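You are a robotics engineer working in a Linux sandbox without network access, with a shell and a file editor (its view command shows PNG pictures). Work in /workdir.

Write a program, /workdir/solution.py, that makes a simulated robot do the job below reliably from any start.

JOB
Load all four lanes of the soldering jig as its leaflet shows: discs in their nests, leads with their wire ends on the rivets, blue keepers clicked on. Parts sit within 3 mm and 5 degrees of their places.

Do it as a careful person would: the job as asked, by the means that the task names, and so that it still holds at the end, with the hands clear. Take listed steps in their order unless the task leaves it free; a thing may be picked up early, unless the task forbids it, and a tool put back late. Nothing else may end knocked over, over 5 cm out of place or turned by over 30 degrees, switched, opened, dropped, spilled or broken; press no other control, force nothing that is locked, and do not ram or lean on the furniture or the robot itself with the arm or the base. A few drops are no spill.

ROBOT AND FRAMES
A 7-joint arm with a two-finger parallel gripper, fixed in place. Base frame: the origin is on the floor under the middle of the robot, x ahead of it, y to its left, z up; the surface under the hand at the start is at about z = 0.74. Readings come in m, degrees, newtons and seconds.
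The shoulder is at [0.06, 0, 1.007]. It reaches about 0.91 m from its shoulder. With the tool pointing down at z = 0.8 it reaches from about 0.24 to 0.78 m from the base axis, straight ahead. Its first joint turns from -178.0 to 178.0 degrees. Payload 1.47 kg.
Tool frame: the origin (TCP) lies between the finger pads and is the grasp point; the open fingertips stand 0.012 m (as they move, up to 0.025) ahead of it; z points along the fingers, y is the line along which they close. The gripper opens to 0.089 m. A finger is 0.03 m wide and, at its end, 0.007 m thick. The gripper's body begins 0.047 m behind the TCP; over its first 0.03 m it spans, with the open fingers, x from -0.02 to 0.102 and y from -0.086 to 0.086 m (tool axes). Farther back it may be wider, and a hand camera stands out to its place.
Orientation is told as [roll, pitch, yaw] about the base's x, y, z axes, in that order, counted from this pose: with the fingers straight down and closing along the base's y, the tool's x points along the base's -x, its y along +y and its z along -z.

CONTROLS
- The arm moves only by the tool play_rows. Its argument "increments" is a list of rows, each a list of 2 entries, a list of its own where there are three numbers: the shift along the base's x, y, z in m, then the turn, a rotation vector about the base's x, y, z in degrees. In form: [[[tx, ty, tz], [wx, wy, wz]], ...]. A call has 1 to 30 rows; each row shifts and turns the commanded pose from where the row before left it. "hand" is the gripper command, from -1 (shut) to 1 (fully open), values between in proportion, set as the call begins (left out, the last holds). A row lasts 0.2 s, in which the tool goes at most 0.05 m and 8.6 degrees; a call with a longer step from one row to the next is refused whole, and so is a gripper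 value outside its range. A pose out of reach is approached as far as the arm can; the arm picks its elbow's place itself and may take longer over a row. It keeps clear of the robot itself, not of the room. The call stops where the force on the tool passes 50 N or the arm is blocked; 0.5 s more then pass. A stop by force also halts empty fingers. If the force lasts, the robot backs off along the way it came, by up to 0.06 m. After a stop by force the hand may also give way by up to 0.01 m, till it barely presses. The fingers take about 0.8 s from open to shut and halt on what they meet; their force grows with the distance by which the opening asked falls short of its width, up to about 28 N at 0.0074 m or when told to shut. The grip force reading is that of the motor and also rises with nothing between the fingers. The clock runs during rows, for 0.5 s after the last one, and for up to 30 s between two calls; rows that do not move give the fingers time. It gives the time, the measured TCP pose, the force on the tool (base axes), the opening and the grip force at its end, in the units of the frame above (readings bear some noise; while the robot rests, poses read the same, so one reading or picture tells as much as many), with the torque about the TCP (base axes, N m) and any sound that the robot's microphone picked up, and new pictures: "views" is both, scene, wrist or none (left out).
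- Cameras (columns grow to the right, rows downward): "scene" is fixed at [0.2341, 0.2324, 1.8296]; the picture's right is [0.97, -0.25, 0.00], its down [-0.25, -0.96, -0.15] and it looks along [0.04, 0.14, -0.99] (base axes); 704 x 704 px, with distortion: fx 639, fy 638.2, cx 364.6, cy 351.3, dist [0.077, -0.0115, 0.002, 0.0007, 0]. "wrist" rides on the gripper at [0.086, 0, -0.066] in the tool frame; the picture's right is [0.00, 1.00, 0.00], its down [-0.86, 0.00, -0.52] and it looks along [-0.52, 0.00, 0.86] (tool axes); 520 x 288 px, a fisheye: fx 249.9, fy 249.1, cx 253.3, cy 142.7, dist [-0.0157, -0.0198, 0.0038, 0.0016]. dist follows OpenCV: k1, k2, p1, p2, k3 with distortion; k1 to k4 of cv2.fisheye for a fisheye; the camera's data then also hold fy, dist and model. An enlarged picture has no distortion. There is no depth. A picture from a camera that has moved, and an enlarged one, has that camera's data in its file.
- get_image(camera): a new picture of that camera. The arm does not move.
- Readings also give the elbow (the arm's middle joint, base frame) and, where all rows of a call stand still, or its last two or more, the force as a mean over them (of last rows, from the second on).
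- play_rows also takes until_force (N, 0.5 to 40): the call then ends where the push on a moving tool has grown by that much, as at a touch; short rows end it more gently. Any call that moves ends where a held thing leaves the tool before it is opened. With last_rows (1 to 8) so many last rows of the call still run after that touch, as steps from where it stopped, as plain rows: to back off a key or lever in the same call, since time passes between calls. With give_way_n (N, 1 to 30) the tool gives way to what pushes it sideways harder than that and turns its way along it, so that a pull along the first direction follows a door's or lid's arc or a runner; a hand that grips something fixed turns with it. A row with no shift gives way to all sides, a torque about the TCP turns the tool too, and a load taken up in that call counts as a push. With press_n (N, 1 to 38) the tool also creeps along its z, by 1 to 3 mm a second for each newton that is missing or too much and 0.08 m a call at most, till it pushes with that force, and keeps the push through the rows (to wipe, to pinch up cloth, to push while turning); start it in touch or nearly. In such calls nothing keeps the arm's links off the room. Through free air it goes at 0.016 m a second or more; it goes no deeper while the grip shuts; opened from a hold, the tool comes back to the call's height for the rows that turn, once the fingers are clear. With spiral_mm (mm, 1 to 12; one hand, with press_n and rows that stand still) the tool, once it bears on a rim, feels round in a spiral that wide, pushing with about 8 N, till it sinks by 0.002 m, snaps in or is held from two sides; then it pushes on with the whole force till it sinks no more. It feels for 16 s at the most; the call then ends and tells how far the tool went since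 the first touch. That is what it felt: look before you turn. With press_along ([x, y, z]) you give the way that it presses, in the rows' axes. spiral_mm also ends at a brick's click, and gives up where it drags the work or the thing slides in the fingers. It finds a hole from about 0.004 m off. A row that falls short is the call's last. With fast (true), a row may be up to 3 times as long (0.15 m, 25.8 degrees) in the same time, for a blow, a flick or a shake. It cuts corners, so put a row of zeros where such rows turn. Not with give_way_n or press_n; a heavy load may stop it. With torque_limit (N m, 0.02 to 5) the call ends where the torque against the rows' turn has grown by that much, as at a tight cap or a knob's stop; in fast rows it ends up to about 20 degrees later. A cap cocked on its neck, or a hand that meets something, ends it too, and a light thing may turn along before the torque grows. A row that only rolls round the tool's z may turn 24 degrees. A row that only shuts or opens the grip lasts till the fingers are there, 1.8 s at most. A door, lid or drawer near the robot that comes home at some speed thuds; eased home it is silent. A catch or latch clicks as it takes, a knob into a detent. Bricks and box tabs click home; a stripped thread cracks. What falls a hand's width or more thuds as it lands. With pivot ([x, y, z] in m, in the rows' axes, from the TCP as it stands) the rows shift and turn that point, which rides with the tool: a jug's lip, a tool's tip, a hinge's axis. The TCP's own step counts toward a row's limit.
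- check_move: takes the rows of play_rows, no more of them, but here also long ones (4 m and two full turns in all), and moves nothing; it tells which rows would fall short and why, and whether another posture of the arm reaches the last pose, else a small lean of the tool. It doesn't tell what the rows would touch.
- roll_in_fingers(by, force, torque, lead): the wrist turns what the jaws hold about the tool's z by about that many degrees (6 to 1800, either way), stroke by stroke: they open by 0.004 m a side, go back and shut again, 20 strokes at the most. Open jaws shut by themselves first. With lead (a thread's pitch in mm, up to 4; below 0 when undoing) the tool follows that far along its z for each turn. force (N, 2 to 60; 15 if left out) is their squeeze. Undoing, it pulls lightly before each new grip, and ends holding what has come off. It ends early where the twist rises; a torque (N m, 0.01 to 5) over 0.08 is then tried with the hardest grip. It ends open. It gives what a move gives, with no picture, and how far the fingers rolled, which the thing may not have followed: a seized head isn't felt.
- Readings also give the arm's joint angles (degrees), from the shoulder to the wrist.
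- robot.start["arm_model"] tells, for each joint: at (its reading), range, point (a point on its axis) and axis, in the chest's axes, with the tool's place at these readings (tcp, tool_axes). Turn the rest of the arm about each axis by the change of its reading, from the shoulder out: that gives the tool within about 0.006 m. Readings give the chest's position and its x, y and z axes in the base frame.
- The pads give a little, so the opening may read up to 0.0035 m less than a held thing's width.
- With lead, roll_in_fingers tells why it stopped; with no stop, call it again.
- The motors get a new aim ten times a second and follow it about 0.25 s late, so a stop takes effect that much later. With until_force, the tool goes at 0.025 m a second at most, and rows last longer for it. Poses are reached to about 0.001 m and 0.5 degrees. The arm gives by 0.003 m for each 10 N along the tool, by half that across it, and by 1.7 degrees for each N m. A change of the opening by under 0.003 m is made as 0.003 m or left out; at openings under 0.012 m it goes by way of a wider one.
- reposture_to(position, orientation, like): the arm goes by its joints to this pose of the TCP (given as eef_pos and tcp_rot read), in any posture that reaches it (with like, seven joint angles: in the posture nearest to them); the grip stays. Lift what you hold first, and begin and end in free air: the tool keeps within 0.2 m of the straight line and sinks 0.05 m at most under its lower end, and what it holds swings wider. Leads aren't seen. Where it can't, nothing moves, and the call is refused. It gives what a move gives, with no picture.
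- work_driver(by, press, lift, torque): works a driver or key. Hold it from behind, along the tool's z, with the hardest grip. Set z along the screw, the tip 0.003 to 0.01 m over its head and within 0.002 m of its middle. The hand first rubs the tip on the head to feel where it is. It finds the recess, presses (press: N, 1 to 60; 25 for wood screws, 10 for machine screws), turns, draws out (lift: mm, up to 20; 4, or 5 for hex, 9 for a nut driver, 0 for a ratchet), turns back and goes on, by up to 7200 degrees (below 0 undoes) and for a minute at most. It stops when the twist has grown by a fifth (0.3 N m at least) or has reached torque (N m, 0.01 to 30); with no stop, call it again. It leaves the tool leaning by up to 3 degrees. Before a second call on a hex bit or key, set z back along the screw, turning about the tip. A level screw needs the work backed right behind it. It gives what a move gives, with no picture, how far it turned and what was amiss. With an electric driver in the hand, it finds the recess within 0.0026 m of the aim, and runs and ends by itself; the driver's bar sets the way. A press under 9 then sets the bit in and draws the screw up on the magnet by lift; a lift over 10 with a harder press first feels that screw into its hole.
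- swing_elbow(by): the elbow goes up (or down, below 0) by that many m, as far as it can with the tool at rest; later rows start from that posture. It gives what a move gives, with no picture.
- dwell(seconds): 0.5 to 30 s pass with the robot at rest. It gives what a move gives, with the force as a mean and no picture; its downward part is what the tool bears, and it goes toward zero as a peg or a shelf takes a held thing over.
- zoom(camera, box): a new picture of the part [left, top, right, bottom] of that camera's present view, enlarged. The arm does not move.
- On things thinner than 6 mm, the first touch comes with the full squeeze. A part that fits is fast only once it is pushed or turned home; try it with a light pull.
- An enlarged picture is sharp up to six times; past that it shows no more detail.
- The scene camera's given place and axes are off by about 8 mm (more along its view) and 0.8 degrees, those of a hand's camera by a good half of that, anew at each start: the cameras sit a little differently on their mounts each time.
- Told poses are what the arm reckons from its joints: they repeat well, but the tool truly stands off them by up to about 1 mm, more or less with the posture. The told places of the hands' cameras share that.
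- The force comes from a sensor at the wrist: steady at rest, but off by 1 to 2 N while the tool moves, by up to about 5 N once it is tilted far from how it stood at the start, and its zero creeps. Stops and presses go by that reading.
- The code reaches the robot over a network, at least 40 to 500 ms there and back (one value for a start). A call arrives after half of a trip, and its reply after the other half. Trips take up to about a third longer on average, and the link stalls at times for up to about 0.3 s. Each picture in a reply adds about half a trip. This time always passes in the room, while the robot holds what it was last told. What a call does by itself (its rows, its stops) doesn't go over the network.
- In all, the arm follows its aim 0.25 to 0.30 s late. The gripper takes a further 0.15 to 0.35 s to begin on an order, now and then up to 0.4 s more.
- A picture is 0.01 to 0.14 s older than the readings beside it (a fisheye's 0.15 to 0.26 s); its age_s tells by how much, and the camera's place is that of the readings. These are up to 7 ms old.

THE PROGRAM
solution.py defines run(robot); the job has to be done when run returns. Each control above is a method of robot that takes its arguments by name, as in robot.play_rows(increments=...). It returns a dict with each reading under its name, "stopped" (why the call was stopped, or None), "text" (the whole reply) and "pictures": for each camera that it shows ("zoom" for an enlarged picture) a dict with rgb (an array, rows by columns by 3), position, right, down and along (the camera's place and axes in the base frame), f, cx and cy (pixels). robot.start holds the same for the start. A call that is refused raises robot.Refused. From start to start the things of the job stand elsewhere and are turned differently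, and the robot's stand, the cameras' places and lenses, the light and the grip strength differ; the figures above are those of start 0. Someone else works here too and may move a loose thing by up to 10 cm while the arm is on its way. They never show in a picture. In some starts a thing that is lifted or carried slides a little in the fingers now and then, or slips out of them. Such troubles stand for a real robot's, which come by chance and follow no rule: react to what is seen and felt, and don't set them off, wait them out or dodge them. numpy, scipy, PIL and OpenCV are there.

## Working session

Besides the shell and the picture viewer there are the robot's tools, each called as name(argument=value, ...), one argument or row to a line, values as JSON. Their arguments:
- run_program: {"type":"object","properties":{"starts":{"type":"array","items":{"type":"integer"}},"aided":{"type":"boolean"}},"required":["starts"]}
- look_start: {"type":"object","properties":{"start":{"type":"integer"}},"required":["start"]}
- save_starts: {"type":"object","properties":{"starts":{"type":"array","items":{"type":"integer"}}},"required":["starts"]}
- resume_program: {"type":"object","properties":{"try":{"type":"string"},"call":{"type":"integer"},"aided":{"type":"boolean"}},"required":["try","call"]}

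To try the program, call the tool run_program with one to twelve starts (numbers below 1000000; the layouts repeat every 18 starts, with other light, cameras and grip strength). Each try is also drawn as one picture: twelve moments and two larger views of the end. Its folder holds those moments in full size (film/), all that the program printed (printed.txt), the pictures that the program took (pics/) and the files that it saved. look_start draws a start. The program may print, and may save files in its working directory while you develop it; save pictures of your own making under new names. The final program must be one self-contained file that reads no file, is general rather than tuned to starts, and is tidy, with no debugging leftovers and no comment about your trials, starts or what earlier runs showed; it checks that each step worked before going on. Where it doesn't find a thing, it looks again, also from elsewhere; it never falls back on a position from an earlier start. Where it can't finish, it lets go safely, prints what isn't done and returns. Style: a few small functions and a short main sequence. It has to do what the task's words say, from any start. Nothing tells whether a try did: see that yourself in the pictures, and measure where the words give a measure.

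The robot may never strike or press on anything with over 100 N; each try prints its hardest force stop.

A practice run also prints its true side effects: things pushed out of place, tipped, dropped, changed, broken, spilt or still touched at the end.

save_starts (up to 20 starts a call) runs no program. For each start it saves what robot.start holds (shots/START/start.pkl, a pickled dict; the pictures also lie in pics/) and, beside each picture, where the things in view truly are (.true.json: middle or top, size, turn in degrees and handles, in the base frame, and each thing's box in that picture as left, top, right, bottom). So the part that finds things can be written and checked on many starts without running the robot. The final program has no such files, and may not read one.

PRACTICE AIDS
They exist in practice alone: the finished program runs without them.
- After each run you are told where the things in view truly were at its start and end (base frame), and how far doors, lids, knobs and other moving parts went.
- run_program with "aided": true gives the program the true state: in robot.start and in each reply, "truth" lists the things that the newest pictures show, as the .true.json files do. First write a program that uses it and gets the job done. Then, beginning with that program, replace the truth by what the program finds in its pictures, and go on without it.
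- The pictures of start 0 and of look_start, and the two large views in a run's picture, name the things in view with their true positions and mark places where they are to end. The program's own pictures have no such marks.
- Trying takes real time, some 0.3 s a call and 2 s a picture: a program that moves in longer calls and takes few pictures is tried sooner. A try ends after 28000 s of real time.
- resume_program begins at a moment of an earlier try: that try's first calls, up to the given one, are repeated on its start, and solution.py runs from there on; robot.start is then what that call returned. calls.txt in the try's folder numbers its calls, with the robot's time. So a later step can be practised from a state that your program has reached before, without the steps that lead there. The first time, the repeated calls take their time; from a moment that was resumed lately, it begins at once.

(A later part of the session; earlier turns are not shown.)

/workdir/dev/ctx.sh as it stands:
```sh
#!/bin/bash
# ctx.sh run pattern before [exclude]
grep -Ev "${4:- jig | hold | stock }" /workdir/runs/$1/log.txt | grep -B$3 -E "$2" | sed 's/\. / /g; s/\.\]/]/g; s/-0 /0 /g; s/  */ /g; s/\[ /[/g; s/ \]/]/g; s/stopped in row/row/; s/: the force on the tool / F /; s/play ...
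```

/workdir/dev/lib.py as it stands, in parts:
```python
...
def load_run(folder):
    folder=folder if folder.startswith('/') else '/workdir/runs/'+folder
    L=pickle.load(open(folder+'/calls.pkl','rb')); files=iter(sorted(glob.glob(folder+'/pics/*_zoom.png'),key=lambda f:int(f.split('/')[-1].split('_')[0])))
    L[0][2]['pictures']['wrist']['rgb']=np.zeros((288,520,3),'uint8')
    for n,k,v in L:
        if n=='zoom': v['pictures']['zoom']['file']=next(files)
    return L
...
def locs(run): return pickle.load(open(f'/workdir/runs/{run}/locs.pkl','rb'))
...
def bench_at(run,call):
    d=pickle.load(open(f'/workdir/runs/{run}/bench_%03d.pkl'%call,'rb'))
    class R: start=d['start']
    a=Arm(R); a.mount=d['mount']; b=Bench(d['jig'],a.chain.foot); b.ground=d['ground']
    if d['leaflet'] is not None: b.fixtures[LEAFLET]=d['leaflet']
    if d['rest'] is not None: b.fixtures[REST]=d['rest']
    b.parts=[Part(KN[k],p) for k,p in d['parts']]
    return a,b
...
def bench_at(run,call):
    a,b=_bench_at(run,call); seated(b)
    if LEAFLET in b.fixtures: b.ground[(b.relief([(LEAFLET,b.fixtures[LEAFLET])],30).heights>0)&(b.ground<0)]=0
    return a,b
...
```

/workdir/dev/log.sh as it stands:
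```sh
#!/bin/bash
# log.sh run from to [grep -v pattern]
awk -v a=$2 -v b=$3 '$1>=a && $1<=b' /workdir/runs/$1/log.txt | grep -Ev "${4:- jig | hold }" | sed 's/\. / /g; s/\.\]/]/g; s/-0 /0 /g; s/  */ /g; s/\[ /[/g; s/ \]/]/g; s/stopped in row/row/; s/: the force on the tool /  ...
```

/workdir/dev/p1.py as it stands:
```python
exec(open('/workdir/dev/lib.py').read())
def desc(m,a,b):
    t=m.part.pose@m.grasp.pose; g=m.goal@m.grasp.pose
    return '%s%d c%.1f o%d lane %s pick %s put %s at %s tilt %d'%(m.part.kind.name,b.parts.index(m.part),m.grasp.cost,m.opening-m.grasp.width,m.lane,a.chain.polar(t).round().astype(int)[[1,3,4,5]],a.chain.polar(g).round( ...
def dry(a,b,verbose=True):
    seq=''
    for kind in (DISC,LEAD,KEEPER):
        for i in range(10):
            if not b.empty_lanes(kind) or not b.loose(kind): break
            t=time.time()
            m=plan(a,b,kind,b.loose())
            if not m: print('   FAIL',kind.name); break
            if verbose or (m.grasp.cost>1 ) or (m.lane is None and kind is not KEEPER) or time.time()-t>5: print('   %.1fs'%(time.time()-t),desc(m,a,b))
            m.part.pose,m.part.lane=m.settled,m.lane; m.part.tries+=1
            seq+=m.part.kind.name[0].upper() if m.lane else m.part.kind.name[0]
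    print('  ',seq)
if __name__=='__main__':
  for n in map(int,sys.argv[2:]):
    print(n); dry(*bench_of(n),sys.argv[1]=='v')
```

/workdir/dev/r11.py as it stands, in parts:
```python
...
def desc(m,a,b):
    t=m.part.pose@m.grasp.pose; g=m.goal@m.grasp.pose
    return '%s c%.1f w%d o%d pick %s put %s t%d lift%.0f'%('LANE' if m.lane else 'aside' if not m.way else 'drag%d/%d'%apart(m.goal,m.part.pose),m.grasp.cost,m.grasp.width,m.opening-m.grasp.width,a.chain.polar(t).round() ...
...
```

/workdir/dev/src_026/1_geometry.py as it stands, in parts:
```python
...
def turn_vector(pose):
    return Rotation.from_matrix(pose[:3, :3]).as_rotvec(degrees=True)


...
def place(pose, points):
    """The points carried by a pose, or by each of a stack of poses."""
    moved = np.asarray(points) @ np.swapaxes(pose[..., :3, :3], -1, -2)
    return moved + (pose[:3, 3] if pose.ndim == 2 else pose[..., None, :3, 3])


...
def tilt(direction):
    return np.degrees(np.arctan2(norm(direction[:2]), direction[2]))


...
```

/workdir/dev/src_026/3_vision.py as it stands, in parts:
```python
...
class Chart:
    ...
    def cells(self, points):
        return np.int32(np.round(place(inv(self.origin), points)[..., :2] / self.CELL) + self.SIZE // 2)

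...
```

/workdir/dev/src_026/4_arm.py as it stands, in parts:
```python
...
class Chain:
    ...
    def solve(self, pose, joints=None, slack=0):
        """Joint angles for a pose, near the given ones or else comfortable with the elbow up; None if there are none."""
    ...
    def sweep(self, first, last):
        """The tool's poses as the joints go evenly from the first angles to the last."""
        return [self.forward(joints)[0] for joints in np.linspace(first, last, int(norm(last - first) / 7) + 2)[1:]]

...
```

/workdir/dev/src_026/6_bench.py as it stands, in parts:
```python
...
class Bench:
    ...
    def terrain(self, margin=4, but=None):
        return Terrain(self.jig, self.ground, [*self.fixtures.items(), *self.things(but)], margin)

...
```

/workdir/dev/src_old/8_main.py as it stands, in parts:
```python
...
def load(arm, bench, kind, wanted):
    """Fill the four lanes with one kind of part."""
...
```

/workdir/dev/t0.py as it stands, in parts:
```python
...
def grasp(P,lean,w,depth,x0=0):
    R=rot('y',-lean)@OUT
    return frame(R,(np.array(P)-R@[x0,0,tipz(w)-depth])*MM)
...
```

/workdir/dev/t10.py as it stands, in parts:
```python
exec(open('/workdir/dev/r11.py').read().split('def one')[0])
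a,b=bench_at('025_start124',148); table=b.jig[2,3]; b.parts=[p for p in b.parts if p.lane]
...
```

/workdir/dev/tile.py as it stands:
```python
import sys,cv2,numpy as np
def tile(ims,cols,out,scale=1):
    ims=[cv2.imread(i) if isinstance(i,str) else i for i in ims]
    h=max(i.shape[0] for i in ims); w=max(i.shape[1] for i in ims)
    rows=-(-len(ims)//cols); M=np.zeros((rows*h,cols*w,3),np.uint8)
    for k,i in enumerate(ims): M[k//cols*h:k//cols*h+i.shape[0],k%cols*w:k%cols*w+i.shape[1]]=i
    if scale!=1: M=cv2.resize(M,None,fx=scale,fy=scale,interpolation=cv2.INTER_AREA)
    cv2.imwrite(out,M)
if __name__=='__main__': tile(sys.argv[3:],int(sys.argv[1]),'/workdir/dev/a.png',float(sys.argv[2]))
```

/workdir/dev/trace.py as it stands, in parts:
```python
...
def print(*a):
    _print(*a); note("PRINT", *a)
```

View /workdir/runs/026_start128/film.png

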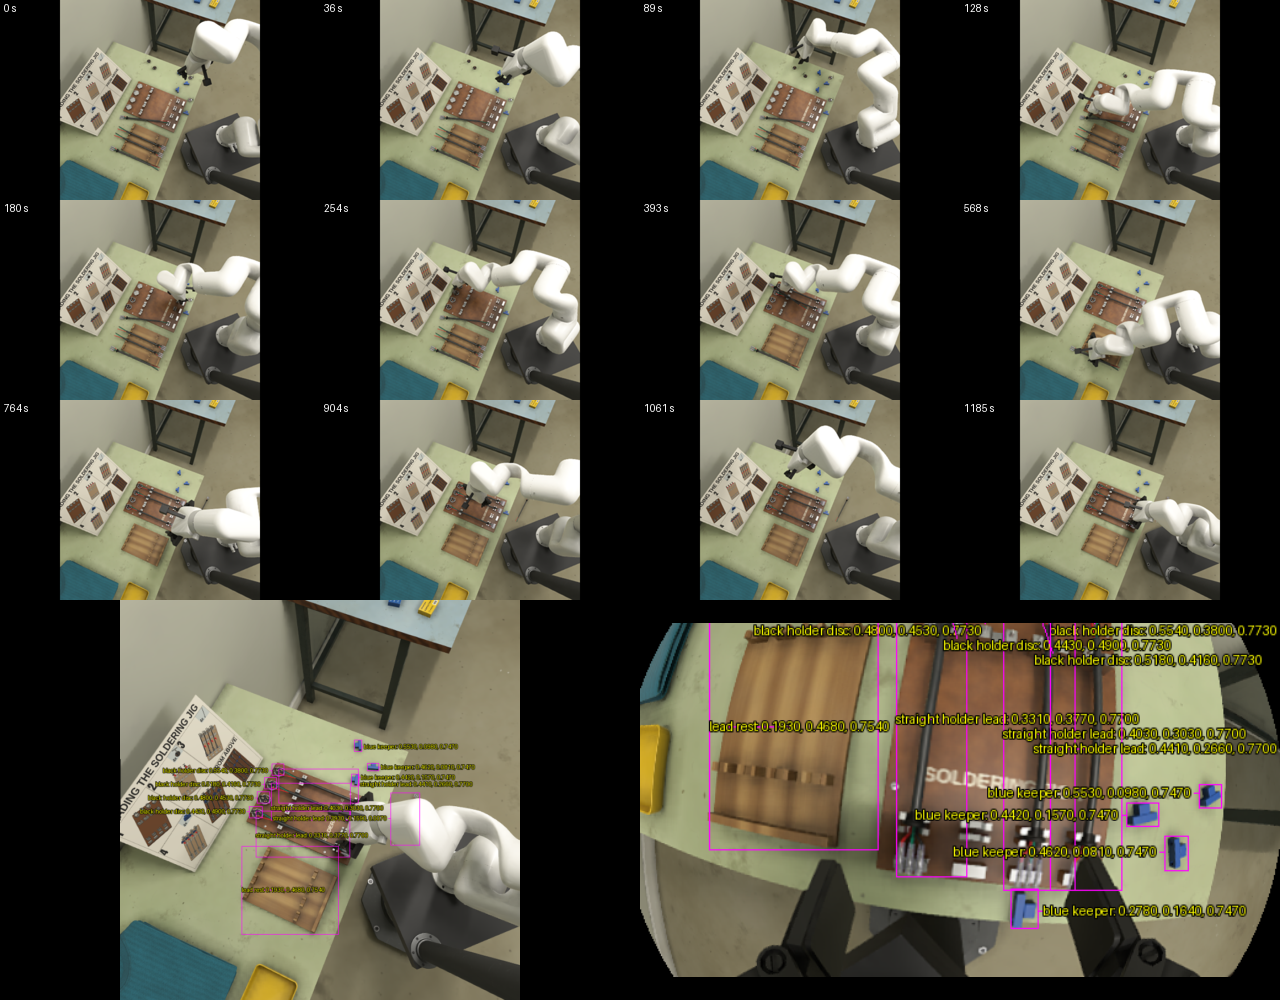

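```bash
cd /workdir && export OMP_NUM_THREADS=1 OPENBLAS_NUM_THREADS=1 && dev/log.sh 026_start128 435 480 xxx; cat > dev/t12.py <<'EOF'
exec(open('/workdir/dev/lib.py').read())
run='026_start128'
L=load_run(run); a,b=bench_at(run,248)
e=[e for e in locs(run) if e['call']<=261 and e['exp']][-1]; P=e['pose']
def pose(v): a.reading=v; return a.pose
i=[i for i in range(250,262) if 'hand' in L[i][1] and L[i][1]['hand']==-1][0]
hold=inv(pose(L[i][2]))@P
print('hold',inv(hold)[:3,3],turn_vector(inv(hold)))
for j in range(i,263):
    n,k,v=L[j]; T=pose(v); print(j,n,len(k.get('increments',[])),round(v['time_s'],1),place(inv(b.jig)@T@hold,[(-45,0,0),(265,0,0)]).round().tolist(),v['width'],v.get('stopped'))
print(np.array([r[0]+r[1] for r in L[261][1]['increments']])*[1000,1000,1000,1,1,1])
h=b.terrain(1).heights; print([(y,(np.flatnonzero(h[560+y]>=0)[[0,-1]]-560).tolist()) for y in (-400,-300,-200,0,200)], (np.flatnonzero(h[:,560]>=0)[[0,-1]]-560))
EOF
python3 dev/t12.py
```

```text
 451.0 examine #253 lead [-0.4 1.8 -0.3] [11.1 -0.4 -0.3] tilt 139 like 0.56
 451.0 jig [1 0.4 0.3] [0 0 -0]
 451.0 MOVE lead c5.0 o14 lane None t139>1 pick [494 -26 15 169] put [466 19 50 -124] from [113 -56 21] to [-15 -167]
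 466.2 picked w 9.2 [-0.2 0 -0.1] [0.4 -0.1 0]
 475.7 call 261  {} row 9: the held thing left th [0.4345, 0.171, 0.8533] [-0.2, 1.1, 0.4] thud
 475.7 PRINT Setback: the lead slipped out of the fingers.
 477.1 call 262  {} None [0.4348, 0.1714, 0.8939] [-0.2, 0.9, 0.4] thud
hold [160.24  18.62  -7.87] [67.6   0.06  0.07]
258 play_rows 1 464.4 [[156.0, -67.0, 14.0], [-140.0, 8.0, 64.0]] 0.0092 None
259 play_rows 5 466.2 [[157.0, -66.0, 34.0], [-140.0, 8.0, 85.0]] 0.0092 None
260 play_rows 30 473.2 [[-216.0, -268.0, 181.0], [-95.0, -12.0, 56.0]] 0.0092 None
261 play_rows 30 475.7 [[-312.0, -111.0, 226.0], [-75.0, -154.0, 31.0]] 0.0 stopped in row 9: the held thing left the tool; the commanded pose is now the measured one
262 play_rows 3 477.1 [[-312.0, -111.0, 267.0], [-74.0, -154.0, 72.0]] 0.0 None
[[ 2.53 -5.66 -0.61 -1.83 -2.25 -7.37]
 [ 2.75 -5.41 -0.34 -2.1  -2.1  -7.34]
 [ 2.66 -5.36 -0.3  -2.26 -2.01 -7.3 ]
 [ 2.57 -5.31 -0.26 -2.42 -1.92 -7.25]
 [ 2.5  -5.27 -0.22 -2.57 -1.82 -7.19]
 [ 2.43 -5.22 -0.17 -2.72 -1.71 -7.14]
 [ 2.36 -5.18 -0.12 -2.87 -1.59 -7.08]
 [ 2.31 -5.14 -0.07 -3.   -1.47 -7.02]
 [ 2.26 -5.1  -0.02 -3.14 -1.34 -6.96]
 [ 2.22 -5.07  0.03 -3.27 -1.2  -6.89]
 [ 2.18 -5.04  0.08 -3.39 -1.06 -6.83]
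 [ 2.15 -5.01  0.14 -3.5  -0.91 -6.76]
 [ 2.12 -4.99  0.19 -3.61 -0.76 -6.69]
 [ 2.09 -4.98  0.25 -3.72 -0.61 -6.62]
 [ 2.07 -4.97  0.31 -3.81 -0.45 -6.54]
 [ 2.06 -4.97  0.37 -3.9  -0.28 -6.46]
 [ 2.04 -4.97  0.43 -3.98 -0.12 -6.39]
 [ 2.03 -4.99  0.49 -4.05  0.05 -6.3 ]
 [ 2.02 -5.    0.55 -4.12  0.22 -6.22]
 [ 2.01 -5.03  0.61 -4.18  0.4  -6.14]
 [ 2.   -5.06  0.67 -4.23  0.57 -6.05]
 [ 1.99 -5.1   0.74 -4.27  0.75 -5.96]
 [ 1.98 -5.14  0.8  -4.31  0.93 -5.87]
 [ 1.97 -5.19  0.86 -4.34  1.11 -5.77]
 [ 1.96 -5.25  0.92 -4.36  1.29 -5.68]
 [ 1.94 -5.32  0.98 -4.38  1.47 -5.58]
 [ 2.07 -5.37  1.11 -4.38  1.65 -5.48]
 [12.71  2.38  0.3  -0.01 -0.    0.  ]
 [11.84  2.23  0.11 -0.   -0.    0.  ]
 [10.81  2.03 -0.14  0.   -0.   -0.  ]]Traceback (most recent call last):
  File "/workdir/dev/t12.py", line 12, in <module>
    h=b.terrain(1).heights; print([(y,(np.flatnonzero(h[560+y]>=0)[[0,-1]]-560).tolist()) for y in (-400,-300,-200,0,200)], (np.flatnonzero(h[:,560]>=0)[[0,-1]]-560))
                                       ~~~~~~~~~~~~~~~~~~~~~~~~~~~^^^^^^^^
IndexError: index 0 is out of bounds for axis 0 with size 0
```

```bash
cd /workdir && for r in 124 126 130 132 133 135; do echo "== $r"; grep -E "PRINT Setback" runs/026_start$r/log.txt | cut -c1-80; done; dev/ctx.sh 026_start124 "could not be lifted" 5; dev/ctx.sh 026_start124 "did not go into" 16 " jig |call "; dev/ctx.sh 026_start132 "could not be lifted" 5
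```

```text
== 124
 198.2 PRINT Setback: the disc could not be lifted cleanly.
 535.7 PRINT Setback: the lead did not go into its place.
 940.3 PRINT Setback: the keeper slipped out of the fingers.
== 126
 318.4 PRINT Setback: the lead does not sit in its place.
 370.7 PRINT Setback: the lead does not sit in its place.
== 130
 287.4 PRINT Setback: the lead does not sit in its place.
== 132
 143.9 PRINT Setback: the disc could not be lifted cleanly.
== 133
 878.5 PRINT Setback: there is no free way for the arm.
 916.1 PRINT Setback: there is no free way for the arm.
== 135
 301.7 PRINT Setback: the lead slipped out of the fingers.
 381.6 PRINT Setback: the lead slipped out of the fingers.
 575.7 PRINT Setback: a lead has been knocked out of its place.
 166.5 lower -0.7000000000000002 0.0 [-0.6 -0.3 -1.1]
 176.2 examine #107 disc [0.5 0.5 0.8] [0.5 -0.7 0.5] tilt 0 like 0.81
 176.2 seat [0.2 0.5 0.5] [0.5 -0.7 0.6]
 187.0 examine #114 disc [0.7 -1.3 0] [0 0 1.4] tilt 0 like 0.94
 187.0 MOVE disc c3.0 o14 lane None t0>0 pick [730 21 -27 75] put [544 1 -34 38] from [181 -240 0] to [-15 -214]
 198.2 !! the disc could not be lifted cleanly.
 467.1 seat [0.4 0.4 0.6] [0.1 0.1 -0.2]
 477.1 examine #294 lead [0.3 0.7 4.6] [0 -0.2 0.1] tilt 1 like 0.65
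 477.1 MOVE lead c0.1 o14 lane 78 t1>0 pick [599 -1 -1 154] put [443 0 0 -17] from [126 99 20] to [-184 78]
 487.6 picked w 9.2 [-0.5 0 -0.3] [0 0 0.2]
 495.4 steady [0 -0.4 0] [0 0 -0.1] 0.31 slid [1.2 -0.6 11.7] [0 8.1 0] 0.43
 495.4 hold #303 [0 -0.4 0] [0 0 -0.1] w 9.2
 498.6 lower 0.0 0.0 [0.8 0.3 15.2]
 503.0 lower -0.5 0.0 [-0.9 -1.1 5.2]
 506.8 lower -2.0 0.0 [-1.8 0.4 15.1]
 510.8 lower 2.0 0.0 [2 -0.5 14.4]
 514.7 lower -3.0 0.0 [-2.7 0.2 14.7]
 518.7 lower 3.0 0.0 [2.6 -0.2 14.1]
 522.6 lower -4.0 0.0 [-3.4 -0.5 13.7]
 526.6 lower 4.0 0.0 [3.9 -0.6 13.5]
 530.5 lower -4.5 0.0 [-4.5 0 13.8]
 534.5 lower 5.0 0.0 [4.8 -0.3 13.8]
 535.7 !! the lead did not go into its place.
 117.0 lower -0.7000000000000002 0.0 [-0.5 0.1 -0.5]
 126.2 examine #75 disc [-0.3 -1.1 -2.6] [-0.4 1.4 0] tilt 1 like 0.89
 126.2 seat [0 -0.8 -1] [-0.4 1.3 0]
 135.2 examine #81 disc [-0.9 -0.2 0] [0 0 1.2] tilt 0 like 0.90
 135.2 MOVE disc c0.0 o14 lane -26 t0>0 pick [615 26 -8 74] put [678 1 -27 2] from [-1 -196 0] to [85 -26]
 143.9 !! the disc could not be lifted cleanly.
```

```bash
cd /workdir && dev/ctx.sh 026_start126 "does not sit" 4 " jig |call "; dev/ctx.sh 026_start130 "does not sit" 4 " jig |call "; dev/ctx.sh 026_start133 "no free way" 5 " jig |call "; dev/ctx.sh 026_start135 "knocked out" 6 " jig |call "
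```

```text
 306.8 hold #208 [0 -0.4 0] [0 0 -0] w 9.2
 310.7 lower 0.0 0.0 [0.5 0.4 0.3]
 318.4 examine #219 lead [1.1 1.1 1.4] [-10 0.2 -0.1] tilt 10 like 0.70
 318.4 seat [1 0.6 1.1] [-10 0.2 -0.2]
 318.4 !! the lead does not sit in its place.
--
 357.8 hold #243 [0 -0.5 0] [0 0 0.1] w 9.2
 361.5 lower 0.0 0.0 [0.3 0.1 -0.4]
 370.7 examine #254 lead [-1 -0.2 -1.4] [-4.5 0.1 0] tilt 4 like 0.71
 370.7 seat [-0.8 -0.4 -1.4] [-4.5 0.1 -0.1]
 370.7 !! the lead does not sit in its place.
 275.3 lower 0.0 0.0 [0.3 0.8 11.8]
 279.6 lower -1.0 0.0 [-1.2 -0.6 -0.3]
 287.4 examine #196 lead [-0.9 -0.5 0.6] [-11 0 0.1] tilt 11 like 0.72
 287.4 seat [-0.8 0.3 0.7] [-11 0 0.1]
 287.4 !! the lead does not sit in its place.
 849.0 touch 0.7 [-0.4, 0.6, 0.1]
 851.6 press -0.8 [-13.9, 3.5, 32.2]
 853.2 MOVE keeper c5.1 o14 lane None t89>0 pick [386 -2 -15 172] put [525 0 -47 0] from [-91 -197 6] to [19 -279]
 863.7 examine #427 keeper [0 0.5 -0.2] [-0.3 0 0] tilt 89 like 0.66
 863.7 MOVE keeper c5.1 o14 lane None t89>0 pick [386 -2 -15 171] put [525 0 -47 0] from [-90 -197 6] to [50 -232]
 878.5 !! there is no free way for the arm.
--
 894.2 stock ['k0.47']
 894.2 SURVEY #438 LLLLKKKkDDDD
 894.2 MOVE keeper c4.8 o14 lane None t89>0 pick [392 -2 -15 171] put [521 0 -47 0] from [-90 -197 6] to [19 -279]
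 912.3 examine #444 keeper [0 -0.2 -0.2] [-0.1 0 0] tilt 89 like 0.70
 912.3 MOVE keeper c4.8 o14 lane None t89>0 pick [392 -2 -15 171] put [521 0 -47 0] from [-90 -197 6] to [40 -248]
 916.1 !! there is no free way for the arm.
 560.7 examine #358 lead [-1.6 -0.9 -0.7] [0 -0.1 0.2] tilt 0 like 0.64
 560.7 seat [-1 0.4 -0.3] [0.1 -0.1 0.3]
 568.4 examine #364 lead [3.1 -0.1 -0.2] [0 -0.2 -0.2] tilt 0 like 0.65
 568.4 seat [3.2 0.5 0.1] [0.1 -0.2 -0.1]
 575.7 examine #370 lead [-3 0 1.5] [-10.5 0.2 0.1] tilt 10 like 0.65
 575.7 seat [0.3 0.5 0.9] [-10.4 0.1 0]
 575.7 !! a lead has been knocked out of its place.
```

```bash
cd /workdir && export OMP_NUM_THREADS=1 OPENBLAS_NUM_THREADS=1 && cat > dev/calls2.py <<'EOF'
exec(open('/workdir/dev/lib.py').read())
run,t0,t1=sys.argv[1],float(sys.argv[2]),float(sys.argv[3])
L=pickle.load(open(f'/workdir/runs/{run}/calls.pkl','rb'))
for j,(n,k,v) in enumerate(L):
    if t0<=v.get('time_s',-1)<=t1: print(j,n[:6],len(k.get('increments',[])),{a:round(b,2) if isinstance(b,float) else b for a,b in k.items() if a not in('increments','position','orientation','like')},round(v['time_s'],1),(1000*np.array(v['eef_pos'])).round(1).tolist(),round(1000*v['width'],1),v['ft_force'],str(v.get('stopped'))[:90],v.get('heard') or '')
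EOF
python3 dev/calls2.py 026_start124 190 200; python3 dev/calls2.py 026_start132 138 146; grep -h "steady" -A1 runs/02[3456]_start*/log.txt | grep steady | awk '{print}' | sed 's/\. / /g; s/  */ /g' | python3 -c "
import sys,re
for l in sys.stdin:
    m=re.findall(r'\] (\d\.\d\d)',l)
    if len(m)==2 and float(m[1])>1.15*float(m[0]): print(l.strip())
"
```

```text
116 play_r 1 {} 190.7 [740.9, 324.1, 839.6] 41.4 [0.5, -0.2, 0.0] None 
117 repost 0 {} 191.9 [686.2, 374.1, 839.4] 41.4 [0.0, 0.4, -0.4] None 
118 play_r 3 {} 193.3 [687.6, 374.2, 799.2] 41.4 [0.5, -0.2, 0.0] None 
119 play_r 5 {'until_force': 4} 195.0 [687.7, 374.1, 777.5] 41.4 [0.4, 0.1, 0.0] None 
120 play_r 1 {'hand': -1.0} 196.6 [687.8, 374.0, 778.3] 1.5 [-0.4, -0.7, 2.4] None 
121 play_r 1 {'hand': -0.06} 198.2 [687.7, 373.9, 777.5] 42.2 [0.5, -0.1, 0.3] None 
122 play_r 3 {} 199.5 [688.0, 373.5, 816.6] 42.2 [0.0, 0.2, 0.1] None 
83 repost 0 {} 138.3 [608.2, 280.2, 832.5] 41.7 [-0.2, 0.2, 0.2] None 
84 play_r 3 {} 139.5 [607.1, 280.1, 800.8] 41.7 [-0.3, 0.0, 0.0] None 
85 play_r 5 {'until_force': 4} 141.1 [607.5, 279.8, 779.5] 41.7 [-0.4, 0.2, 0.3] None 
86 play_r 1 {'hand': -1.0} 142.5 [607.5, 279.9, 779.6] 0.0 [-0.7, 0.0, 0.2] None 
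87 play_r 1 {'hand': -0.06} 143.9 [607.5, 279.9, 779.6] 41.7 [-0.6, 0.4, 0.4] None 
88 play_r 3 {} 145.2 [608.3, 279.8, 819.3] 41.7 [-0.4, 0.0, 0.4] None 
388.3 steady [ 0 -0.6 -0 ] [-0 -0 0.1] 0.41 slid [ 2.8 -0.7 18.5] [ 0.1 12.8 0.1] 0.64
1603.3 steady [ 0 -0.8 0 ] [-0 0 0.3] 0.39 slid [ 0.3 -2.2 10.1] [0 8 1.1] 0.52
447.9 steady [ 0 -0.4 0 ] [0 0 0.2] 0.41 slid [-1.4 -0.8 -0.7] [-0 0.2 0.3] 0.49
523.0 steady [ 0 -0.2 -0 ] [ 0 -0 0.2] 0.44 slid [-1.3 -0.5 0.8] [0 1.2 0.3] 0.54
136.3 steady [-1.6 0.1 -1 ] [-0 0 0.4] 0.17 slid [ 0.8 0.1 -2.1] [-0.2 -4.9 0.5] 0.72
485.5 steady [ 0 -0.1 0 ] [-0 0 0.] 0.52 slid [-0.8 -0.2 -0.9] [-0 -0.2 0 ] 0.64
554.8 steady [ 0 0.8 -0 ] [ 0 -0 -0.5] 0.35 slid [ 0.5 -0.5 5.5] [0 3.9 0.1] 0.41
488.6 steady [0 0.1 0 ] [-0 0 -0.2] 0.49 slid [-0.1 -0.7 -0.2] [-0 0.1 0.1] 0.60
348.3 steady [0 0.3 0 ] [ 0 0 -0.3] 0.50 slid [-1 0.6 -0.9] [ 0 0.2 -0.5] 0.73
485.6 steady [ 0 0.5 -0 ] [ 0 -0 -0.4] 0.39 slid [-0.1 -0.4 -4 ] [ 0 -2.4 -0.1] 0.45
569.9 steady [ 0 -0.1 -0 ] [ 0 0 -0.2] 0.38 slid [-1.2 -0.3 -4.4] [ 0 -2 -0.1] 0.45
923.6 steady [ 0 -0.9 -0 ] [-0 -0 0.3] 0.47 slid [ 0.4 -1.6 -0.1] [-0 -0.4 0.5] 0.55
952.5 steady [ 0 -0.6 -0 ] [ 0 -0 0.2] 0.41 slid [ 0 -1.8 -0.7] [-0 -0.2 0.5] 0.49
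367.2 steady [ 0 0.2 -0 ] [-0 0 0.2] 0.37 slid [-1 -0.2 1.2] [-0 1.4 0.2] 0.45
506.4 steady [ 0 0.6 -0 ] [ 0 -0 -0.] 0.27 slid [-1.7 0.3 -1 ] [-0 0.5 0 ] 0.35
318.2 steady [ 0 0.7 -0 ] [-0 -0 -0.3] 0.38 slid [-1.5 -0.4 4.2] [0.1 4.5 0.1] 0.47
471.1 steady [ 0 -0.3 0 ] [0 0 0.] 0.38 slid [-0.2 -0.3 0.6] [-0 0.8 -0 ] 0.48
427.7 steady [ 0 -0.6 -0 ] [-0 0 -0.] 0.48 slid [-0.6 -0.5 0.3] [ 0 0.7 -0.1] 0.57
339.7 steady [ 0 0.2 -0 ] [ 0 -0 -0.4] 0.43 slid [-0.6 -0.6 0.9] [-0 1.5 -0 ] 0.50
354.9 steady [ 0 -0.4 0 ] [0 0 0.] 0.41 slid [-0.5 -0.6 -2.6] [-0 -1.6 0.1] 0.49
391.5 steady [ 0 -0.6 0 ] [-0 0 0.2] 0.39 slid [-1.1 -1.6 -1.2] [-0 0 0.6] 0.54
420.4 steady [ 0 -0.1 0 ] [-0 -0 -0.] 0.32 slid [-0.9 -1.8 -4.4] [-0 -2.4 0.7] 0.43
272.1 steady [ 0 -0.1 -0 ] [ 0 0 -0.1] 0.43 slid [-0.8 -0.9 0.1] [0 0.6 0.2] 0.50
376.5 steady [ 0 -0 0.] [ 0 -0 -0.4] 0.41 slid [-1.2 -0.6 -1.1] [-0 0.1 -0.2] 0.49
416.5 steady [ 0 0.1 -0 ] [ 0 -0 -0.5] 0.41 slid [-0.3 -0.7 -0.5] [-0 -0 -0.2] 0.51
495.4 steady [ 0 -0.4 -0 ] [-0 0 -0.1] 0.31 slid [ 1.2 -0.6 11.7] [-0 8.1 -0 ] 0.43
346.0 steady [ 0 -0.5 -0 ] [ 0 -0 0.1] 0.48 slid [-0.2 -1.2 1 ] [-0 1.1 0.4] 0.57
415.0 steady [0 0.2 0 ] [ 0 0 -0.3] 0.45 slid [-0.3 -0.4 0.9] [ 0 0.9 -0 ] 0.52
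272.5 steady [ 0 -0.6 -0 ] [-0 -0 0.] 0.59 slid [-0.3 -0.6 -0.6] [-0 -0.2 0 ] 0.68
327.5 steady [ 0 -0.2 -0 ] [ 0 0 -0.2] 0.43 slid [ 2.1 -0.8 7.7] [0 2.9 0.1] 0.61
383.4 steady [ 0 0.8 -0 ] [-0 -0 -0.3] 0.35 slid [-0.4 0.7 -3.4] [-0 -1.3 -0.3] 0.42
379.8 steady [ 0 0.4 -0 ] [-0 -0 -0.2] 0.29 slid [1.7 1 9.4] [-0 6.2 -0.4] 0.59
```

```bash
cd /workdir && python3 - <<'EOF'
import glob,re
for f in sorted(glob.glob('runs/02[3456]_start*/log.txt')):
    L=open(f).read().split('\n'); kind=None
    for i,l in enumerate(L):
        if 'MOVE' in l: kind=l.split()[2]
        if 'steady' in l and kind=='lead':
            n=[float(x) for x in re.findall(r'-?\d+\.?\d*',l)]
            t,s,sl,pitch=n[0],n[7],n[14],n[12]
            lows=[]
            for m in L[i+1:i+30]:
                if 'lower' in m: lows.append(float(re.findall(r'-?\d+\.?\d*',m)[-1]))
                if 'examine' in m or 'PRINT' in m: break
            if abs(pitch)>2.3 or len(lows)>2: print(f[5:17],t,'ratio %.2f pitch %.1f'%(sl/s,pitch),'s %.2f'%s,lows)
EOF
```

```text
023_start100 388.3 ratio 1.56 pitch 12.8 s 0.41 [4.9, 0.3]
023_start100 1603.3 ratio 1.33 pitch 8.0 s 0.39 [1.3]
023_start102 638.5 ratio 0.98 pitch 1.3 s 0.45 [9.6, 9.9, 1.5]
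024_start108 334.9 ratio 0.92 pitch 1.1 s 0.39 [7.7, 5.5, -1.1]
024_start108 554.8 ratio 1.17 pitch 3.9 s 0.35 [-0.6]
024_start111 485.6 ratio 1.15 pitch -2.4 s 0.39 [-0.5]
024_start113 431.9 ratio 1.02 pitch 2.6 s 0.50 [-0.2]
024_start114 506.4 ratio 1.30 pitch 0.5 s 0.27 [8.1, 8.1, 11.5, 10.1, 9.7, 9.7, 9.6, 10.5, 9.4]
024_start115 318.2 ratio 1.24 pitch 4.5 s 0.38 [-0.7]
025_start117 332.9 ratio 0.93 pitch 0.9 s 0.57 [11.7, 10.2, -0.1]
025_start118 216.6 ratio 1.09 pitch 7.9 s 0.44 [-0.7]
025_start119 423.6 ratio 1.05 pitch -5.0 s 0.40 [11.5, -0.1]
025_start122 420.4 ratio 1.34 pitch -2.4 s 0.32 [1.0]
025_start123 318.3 ratio 1.13 pitch 0.6 s 0.48 [11.6, 10.3, 10.5, 10.6, 10.8, 9.7, 8.8]
026_start124 495.4 ratio 1.39 pitch 8.1 s 0.31 [15.2, 5.2, 15.1, 14.4, 14.7, 14.1, 13.7, 13.5, 13.8, 13.8]
026_start129 471.0 ratio 1.02 pitch 0.4 s 0.49 [10.8, 10.8, 0.3]
026_start130 327.5 ratio 1.42 pitch 2.9 s 0.43 [4.1, 0.5]
026_start131 510.0 ratio 0.78 pitch 5.0 s 0.50 [-0.7]
026_start134 369.9 ratio 1.06 pitch 7.5 s 0.49 [0.2]
026_start135 379.8 ratio 2.03 pitch 6.2 s 0.29 []
```

```bash
cd /workdir && export OMP_NUM_THREADS=1 OPENBLAS_NUM_THREADS=1 && cat > dev/t13.py <<'EOF'
exec(open('/workdir/dev/lib.py').read())
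from collections import defaultdict
S=defaultdict(list)
for folder in sorted(glob.glob('/workdir/runs/02[56]_start*')):
    run=folder.split('/')[-1]; L=pickle.load(open(folder+'/calls.pkl','rb'))
    a,b=bench_at(run,int(sorted(glob.glob(folder+'/bench_*.pkl'))[0][-7:-4])); T=b.terrain(1)
    off=np.uint8(b.ground<0); D=cv2.distanceTransform(1-off,cv2.DIST_L2,5)-cv2.distanceTransform(off,cv2.DIST_L2,5)+24
    held=None; prev=None; worst=[]
    for n,k,v in L[1:]:
        if 'eef_pos' not in v: continue
        if 'hand' in k:
            if held and pts: 
                P=np.array(pts); d=D[T.cells(P[:,:3])]; loc=place(inv(b.jig),P[:,:3])
                S[held].append((len(P)*.2,(d<40).sum()*.2,(d<10).sum()*.2,d.min(),P[:,2].max()-T.table,((abs(loc[:,0]+61)<175)&(abs(loc[:,1])<112)).sum()*.2,run))
            w=v['width']*1000; held=None if k['hand']>-1 or w<5 else 'lead' if w<11 else 'keeper' if w<22 else 'disc'; pts=[]
        elif held and n=='play_rows' and prev is not None:
            P=prev+1000*np.cumsum([r[0] for r in k['increments']],0)
            if 'until_force' not in k and 'press_n' not in k: pts+=list(P)
        prev=1000*np.array(v['eef_pos'])
for k,r in S.items():
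    A=np.array([x[:6] for x in r]); print(k,len(A),'time',A[:,0].sum().round(),'near',A[:,1].sum().round(),'over',A[:,2].sum().round(),'onjig',A[:,5].sum().round(),'n over',(A[:,3]<10).sum(),'maxh pct',np.percentile(A[:,4],[50,90,100]).round(),'dur',np.percentile(A[:,0],[50,90,100]).round())
    print([(x[6][-3:],int(x[3]),round(x[2],1)) for x in r if x[3]<10])
EOF
python3 dev/t13.py
```

```text
disc 120 time 672.0 near 27.0 over 0.0 onjig 265.0 n over 1 maxh pct [103. 113. 153.] dur [ 6.  7. 14.]
[('122', -3, np.float64(0.4))]
lead 96 time 465.0 near 3.0 over 0.0 onjig 295.0 n over 0 maxh pct [ 97. 107. 176.] dur [ 4.  7. 19.]
[]
keeper 157 time 721.0 near 45.0 over 2.0 onjig 172.0 n over 2 maxh pct [101. 103. 121.] dur [4. 7. 9.]
[('121', 6, np.float64(1.4)), ('125', -10, np.float64(0.8))]
```

```bash
cd /workdir && cat dev/r11.py dev/r12.py dev/drops.py | cut -c1-260
```

```text
# planner on the dropped parts, alone among the jig (and the seated parts of earlier kinds)
exec(open('/workdir/dev/lib.py').read())
from multiprocessing import Pool
R={n:pickle.load(open(f'/workdir/dev/refs_{n}.pkl','rb')) for n in KN}; CS={n:cases(n) for n in KN}
def desc(m,a,b):
    t=m.part.pose@m.grasp.pose; g=m.goal@m.grasp.pose
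    return '%s c%.1f w%d o%d pick %s put %s t%d lift%.0f'%('LANE' if m.lane else 'aside' if not m.way else 'drag%d/%d'%apart(m.goal,m.part.pose),m.grasp.cost,m.grasp.width,m.opening-m.grasp.width,a.chain.polar(t).round().astype(int)[[3,4]],a.chain.polar(g).rou
def one(job):
    n,i=job; k=KN[n]; c=CS[n][i]; r=R[n][i]; a,b=bench_at(c['run'],c['benchcall'])
    b.parts=[Part(q,b.jig@shift(y=y)@q.seats[0],y) for q in KINDS[:KINDS.index(k)] for y in LANES]; p=Part(k,r); b.parts.append(p); out=[]; t=time.time()
    for _ in range(5):
        m=plan(a,b,k,[p])
        if not m: out.append('FAIL'); break
        out.append(desc(m,a,b)); p.pose=m.settled; p.tries+=1
        if m.lane: break
    return '%s %d t%d %s %.0fs: %s'%(n,i,c['truth']['tilt'],place(inv(b.jig)@r,k.heart).astype(int),time.time()-t,' | '.join(out[:-1]+[out[-1][:9]]))
with Pool(2) as P:
    for o in P.imap(one,[(n,i) for n in sys.argv[1:] for i in range(len(CS[n]))]): print(o,flush=True)
exec(open('/workdir/dev/p1.py').read().split("if __name__")[0])
for run,call in zip(sys.argv[1::2],sys.argv[2::2]):
    print(run,call); dry(*bench_at(run,int(call)),True)


# ---- development: let parts fall on the way
import os as _os
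_DROPS = dict(left=dict(disc=1, lead=1, keeper=2), rng=None, armed=False)
_put = put
def put(arm, bench, move):
    D = _DROPS; name = move.part.kind.name
    D["rng"] = D["rng"] or np.random.default_rng(int(abs(arm.mount[0, 3]) * 1e4))
    chance = 0.45 if move.lane else 0.05
    if D["left"][name] and D["rng"].random() < chance:
        D["left"][name] -= 1
        legs = arm.route(shift(z=20) @ move.goal @ inv(arm.hold), bench.terrain(1, but=move.part))
        if legs:
            way = sum(legs, []); way = [between(a, b, s) for a, b in zip([arm.aim] + way, way) for s in (0.5, 1)]
            k = int(D["rng"].integers(len(way) // 3, len(way)))
            arm.follow(way[:k]); arm.load = None
            arm.follow((way[k:] + way[-1:] * 3)[:3], hand=0.2)
            arm.grip(0); note("FORCED DROP", name, (inv(bench.jig) @ arm.pose)[:3, 3].astype(int))
            raise Trouble("forced drop of a " + name)
    _put(arm, bench, move)
```

```bash
cd /workdir && export OMP_NUM_THREADS=1 OPENBLAS_NUM_THREADS=1 && cat > dev/r13.py <<'EOF'
src=open('/workdir/dev/r11.py').read()
src=src.replace("out.append(desc(m,a,b))","out.append(d2(m,a,b))").replace("def one(job)",'''def d2(m,a,b):
    if m.way or m.lane: return 'roll' if m.way else 'LANE'
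    E=[a.chain.solve(p@m.grasp.pose) for p in (m.part.pose,m.goal)]; P=place(np.array(a.chain.sweep(*E))@inv(m.grasp.pose),m.part.kind.shape.corners)
    return 'aside o%d t%d tip%d tw%d'%(m.opening-m.grasp.width,tilt(m.settled[:3,2]),np.ptp(P[...,2],axis=1).max(),abs(E[0][6]-E[1][6]))
def one(job)''')
exec(src)
EOF
python3 dev/r13.py lead 2>&1 | cut -c1-150
```

```text
lead 0 t14 [-114 -222    8] 0s: LANE
lead 1 t156 [-107   14   31] 2s: aside o14 t178 tip20 tw32 | roll | LANE
lead 2 t59 [-74 -56  36] 1s: aside o14 t1 tip51 tw65 | LANE
lead 3 t2 [ -73 -163    7] 0s: LANE
lead 4 t54 [-34 -81  15] 0s: aside o14 t1 tip29 tw77 | LANE
lead 5 t5 [-104  -94   25] 0s: LANE
lead 6 t172 [-31  61  34] 1s: aside o14 t178 tip85 tw127 | roll | LANE
lead 7 t5 [ -32 -167   14] 0s: LANE
lead 8 t4 [ -62 -132   17] 0s: LANE
lead 9 t176 [-97 -53  22] 1s: aside o14 t178 tip26 tw38 | roll | LANE
lead 10 t173 [-50 -97  20] 1s: aside o14 t178 tip44 tw148 | roll | LANE
lead 11 t135 [-76  64  26] 1s: aside o14 t1 tip118 tw51 | LANE
lead 12 t22 [-77  29  37] 0s: LANE
lead 13 t60 [-107   77   30] 0s: aside o14 t1 tip46 tw122 | LANE
lead 14 t2 [ -94 -220    8] 0s: LANE
lead 15 t29 [ -88 -171   16] 0s: LANE
lead 16 t106 [-48 154  18] 0s: aside o14 t1 tip136 tw100 | LANE
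lead 17 t179 [-66 -63  35] 1s: aside o14 t178 tip20 tw4 | roll | LANE
lead 18 t170 [ -65 -107   29] 1s: aside o14 t178 tip62 tw19 | roll | LANE
lead 19 t18 [-29  19  34] 0s: LANE
lead 20 t11 [-81 -63  42] 0s: LANE
lead 21 t171 [ -95 -146   26] 2s: aside o14 t178 tip60 tw14 | roll | LANE
```

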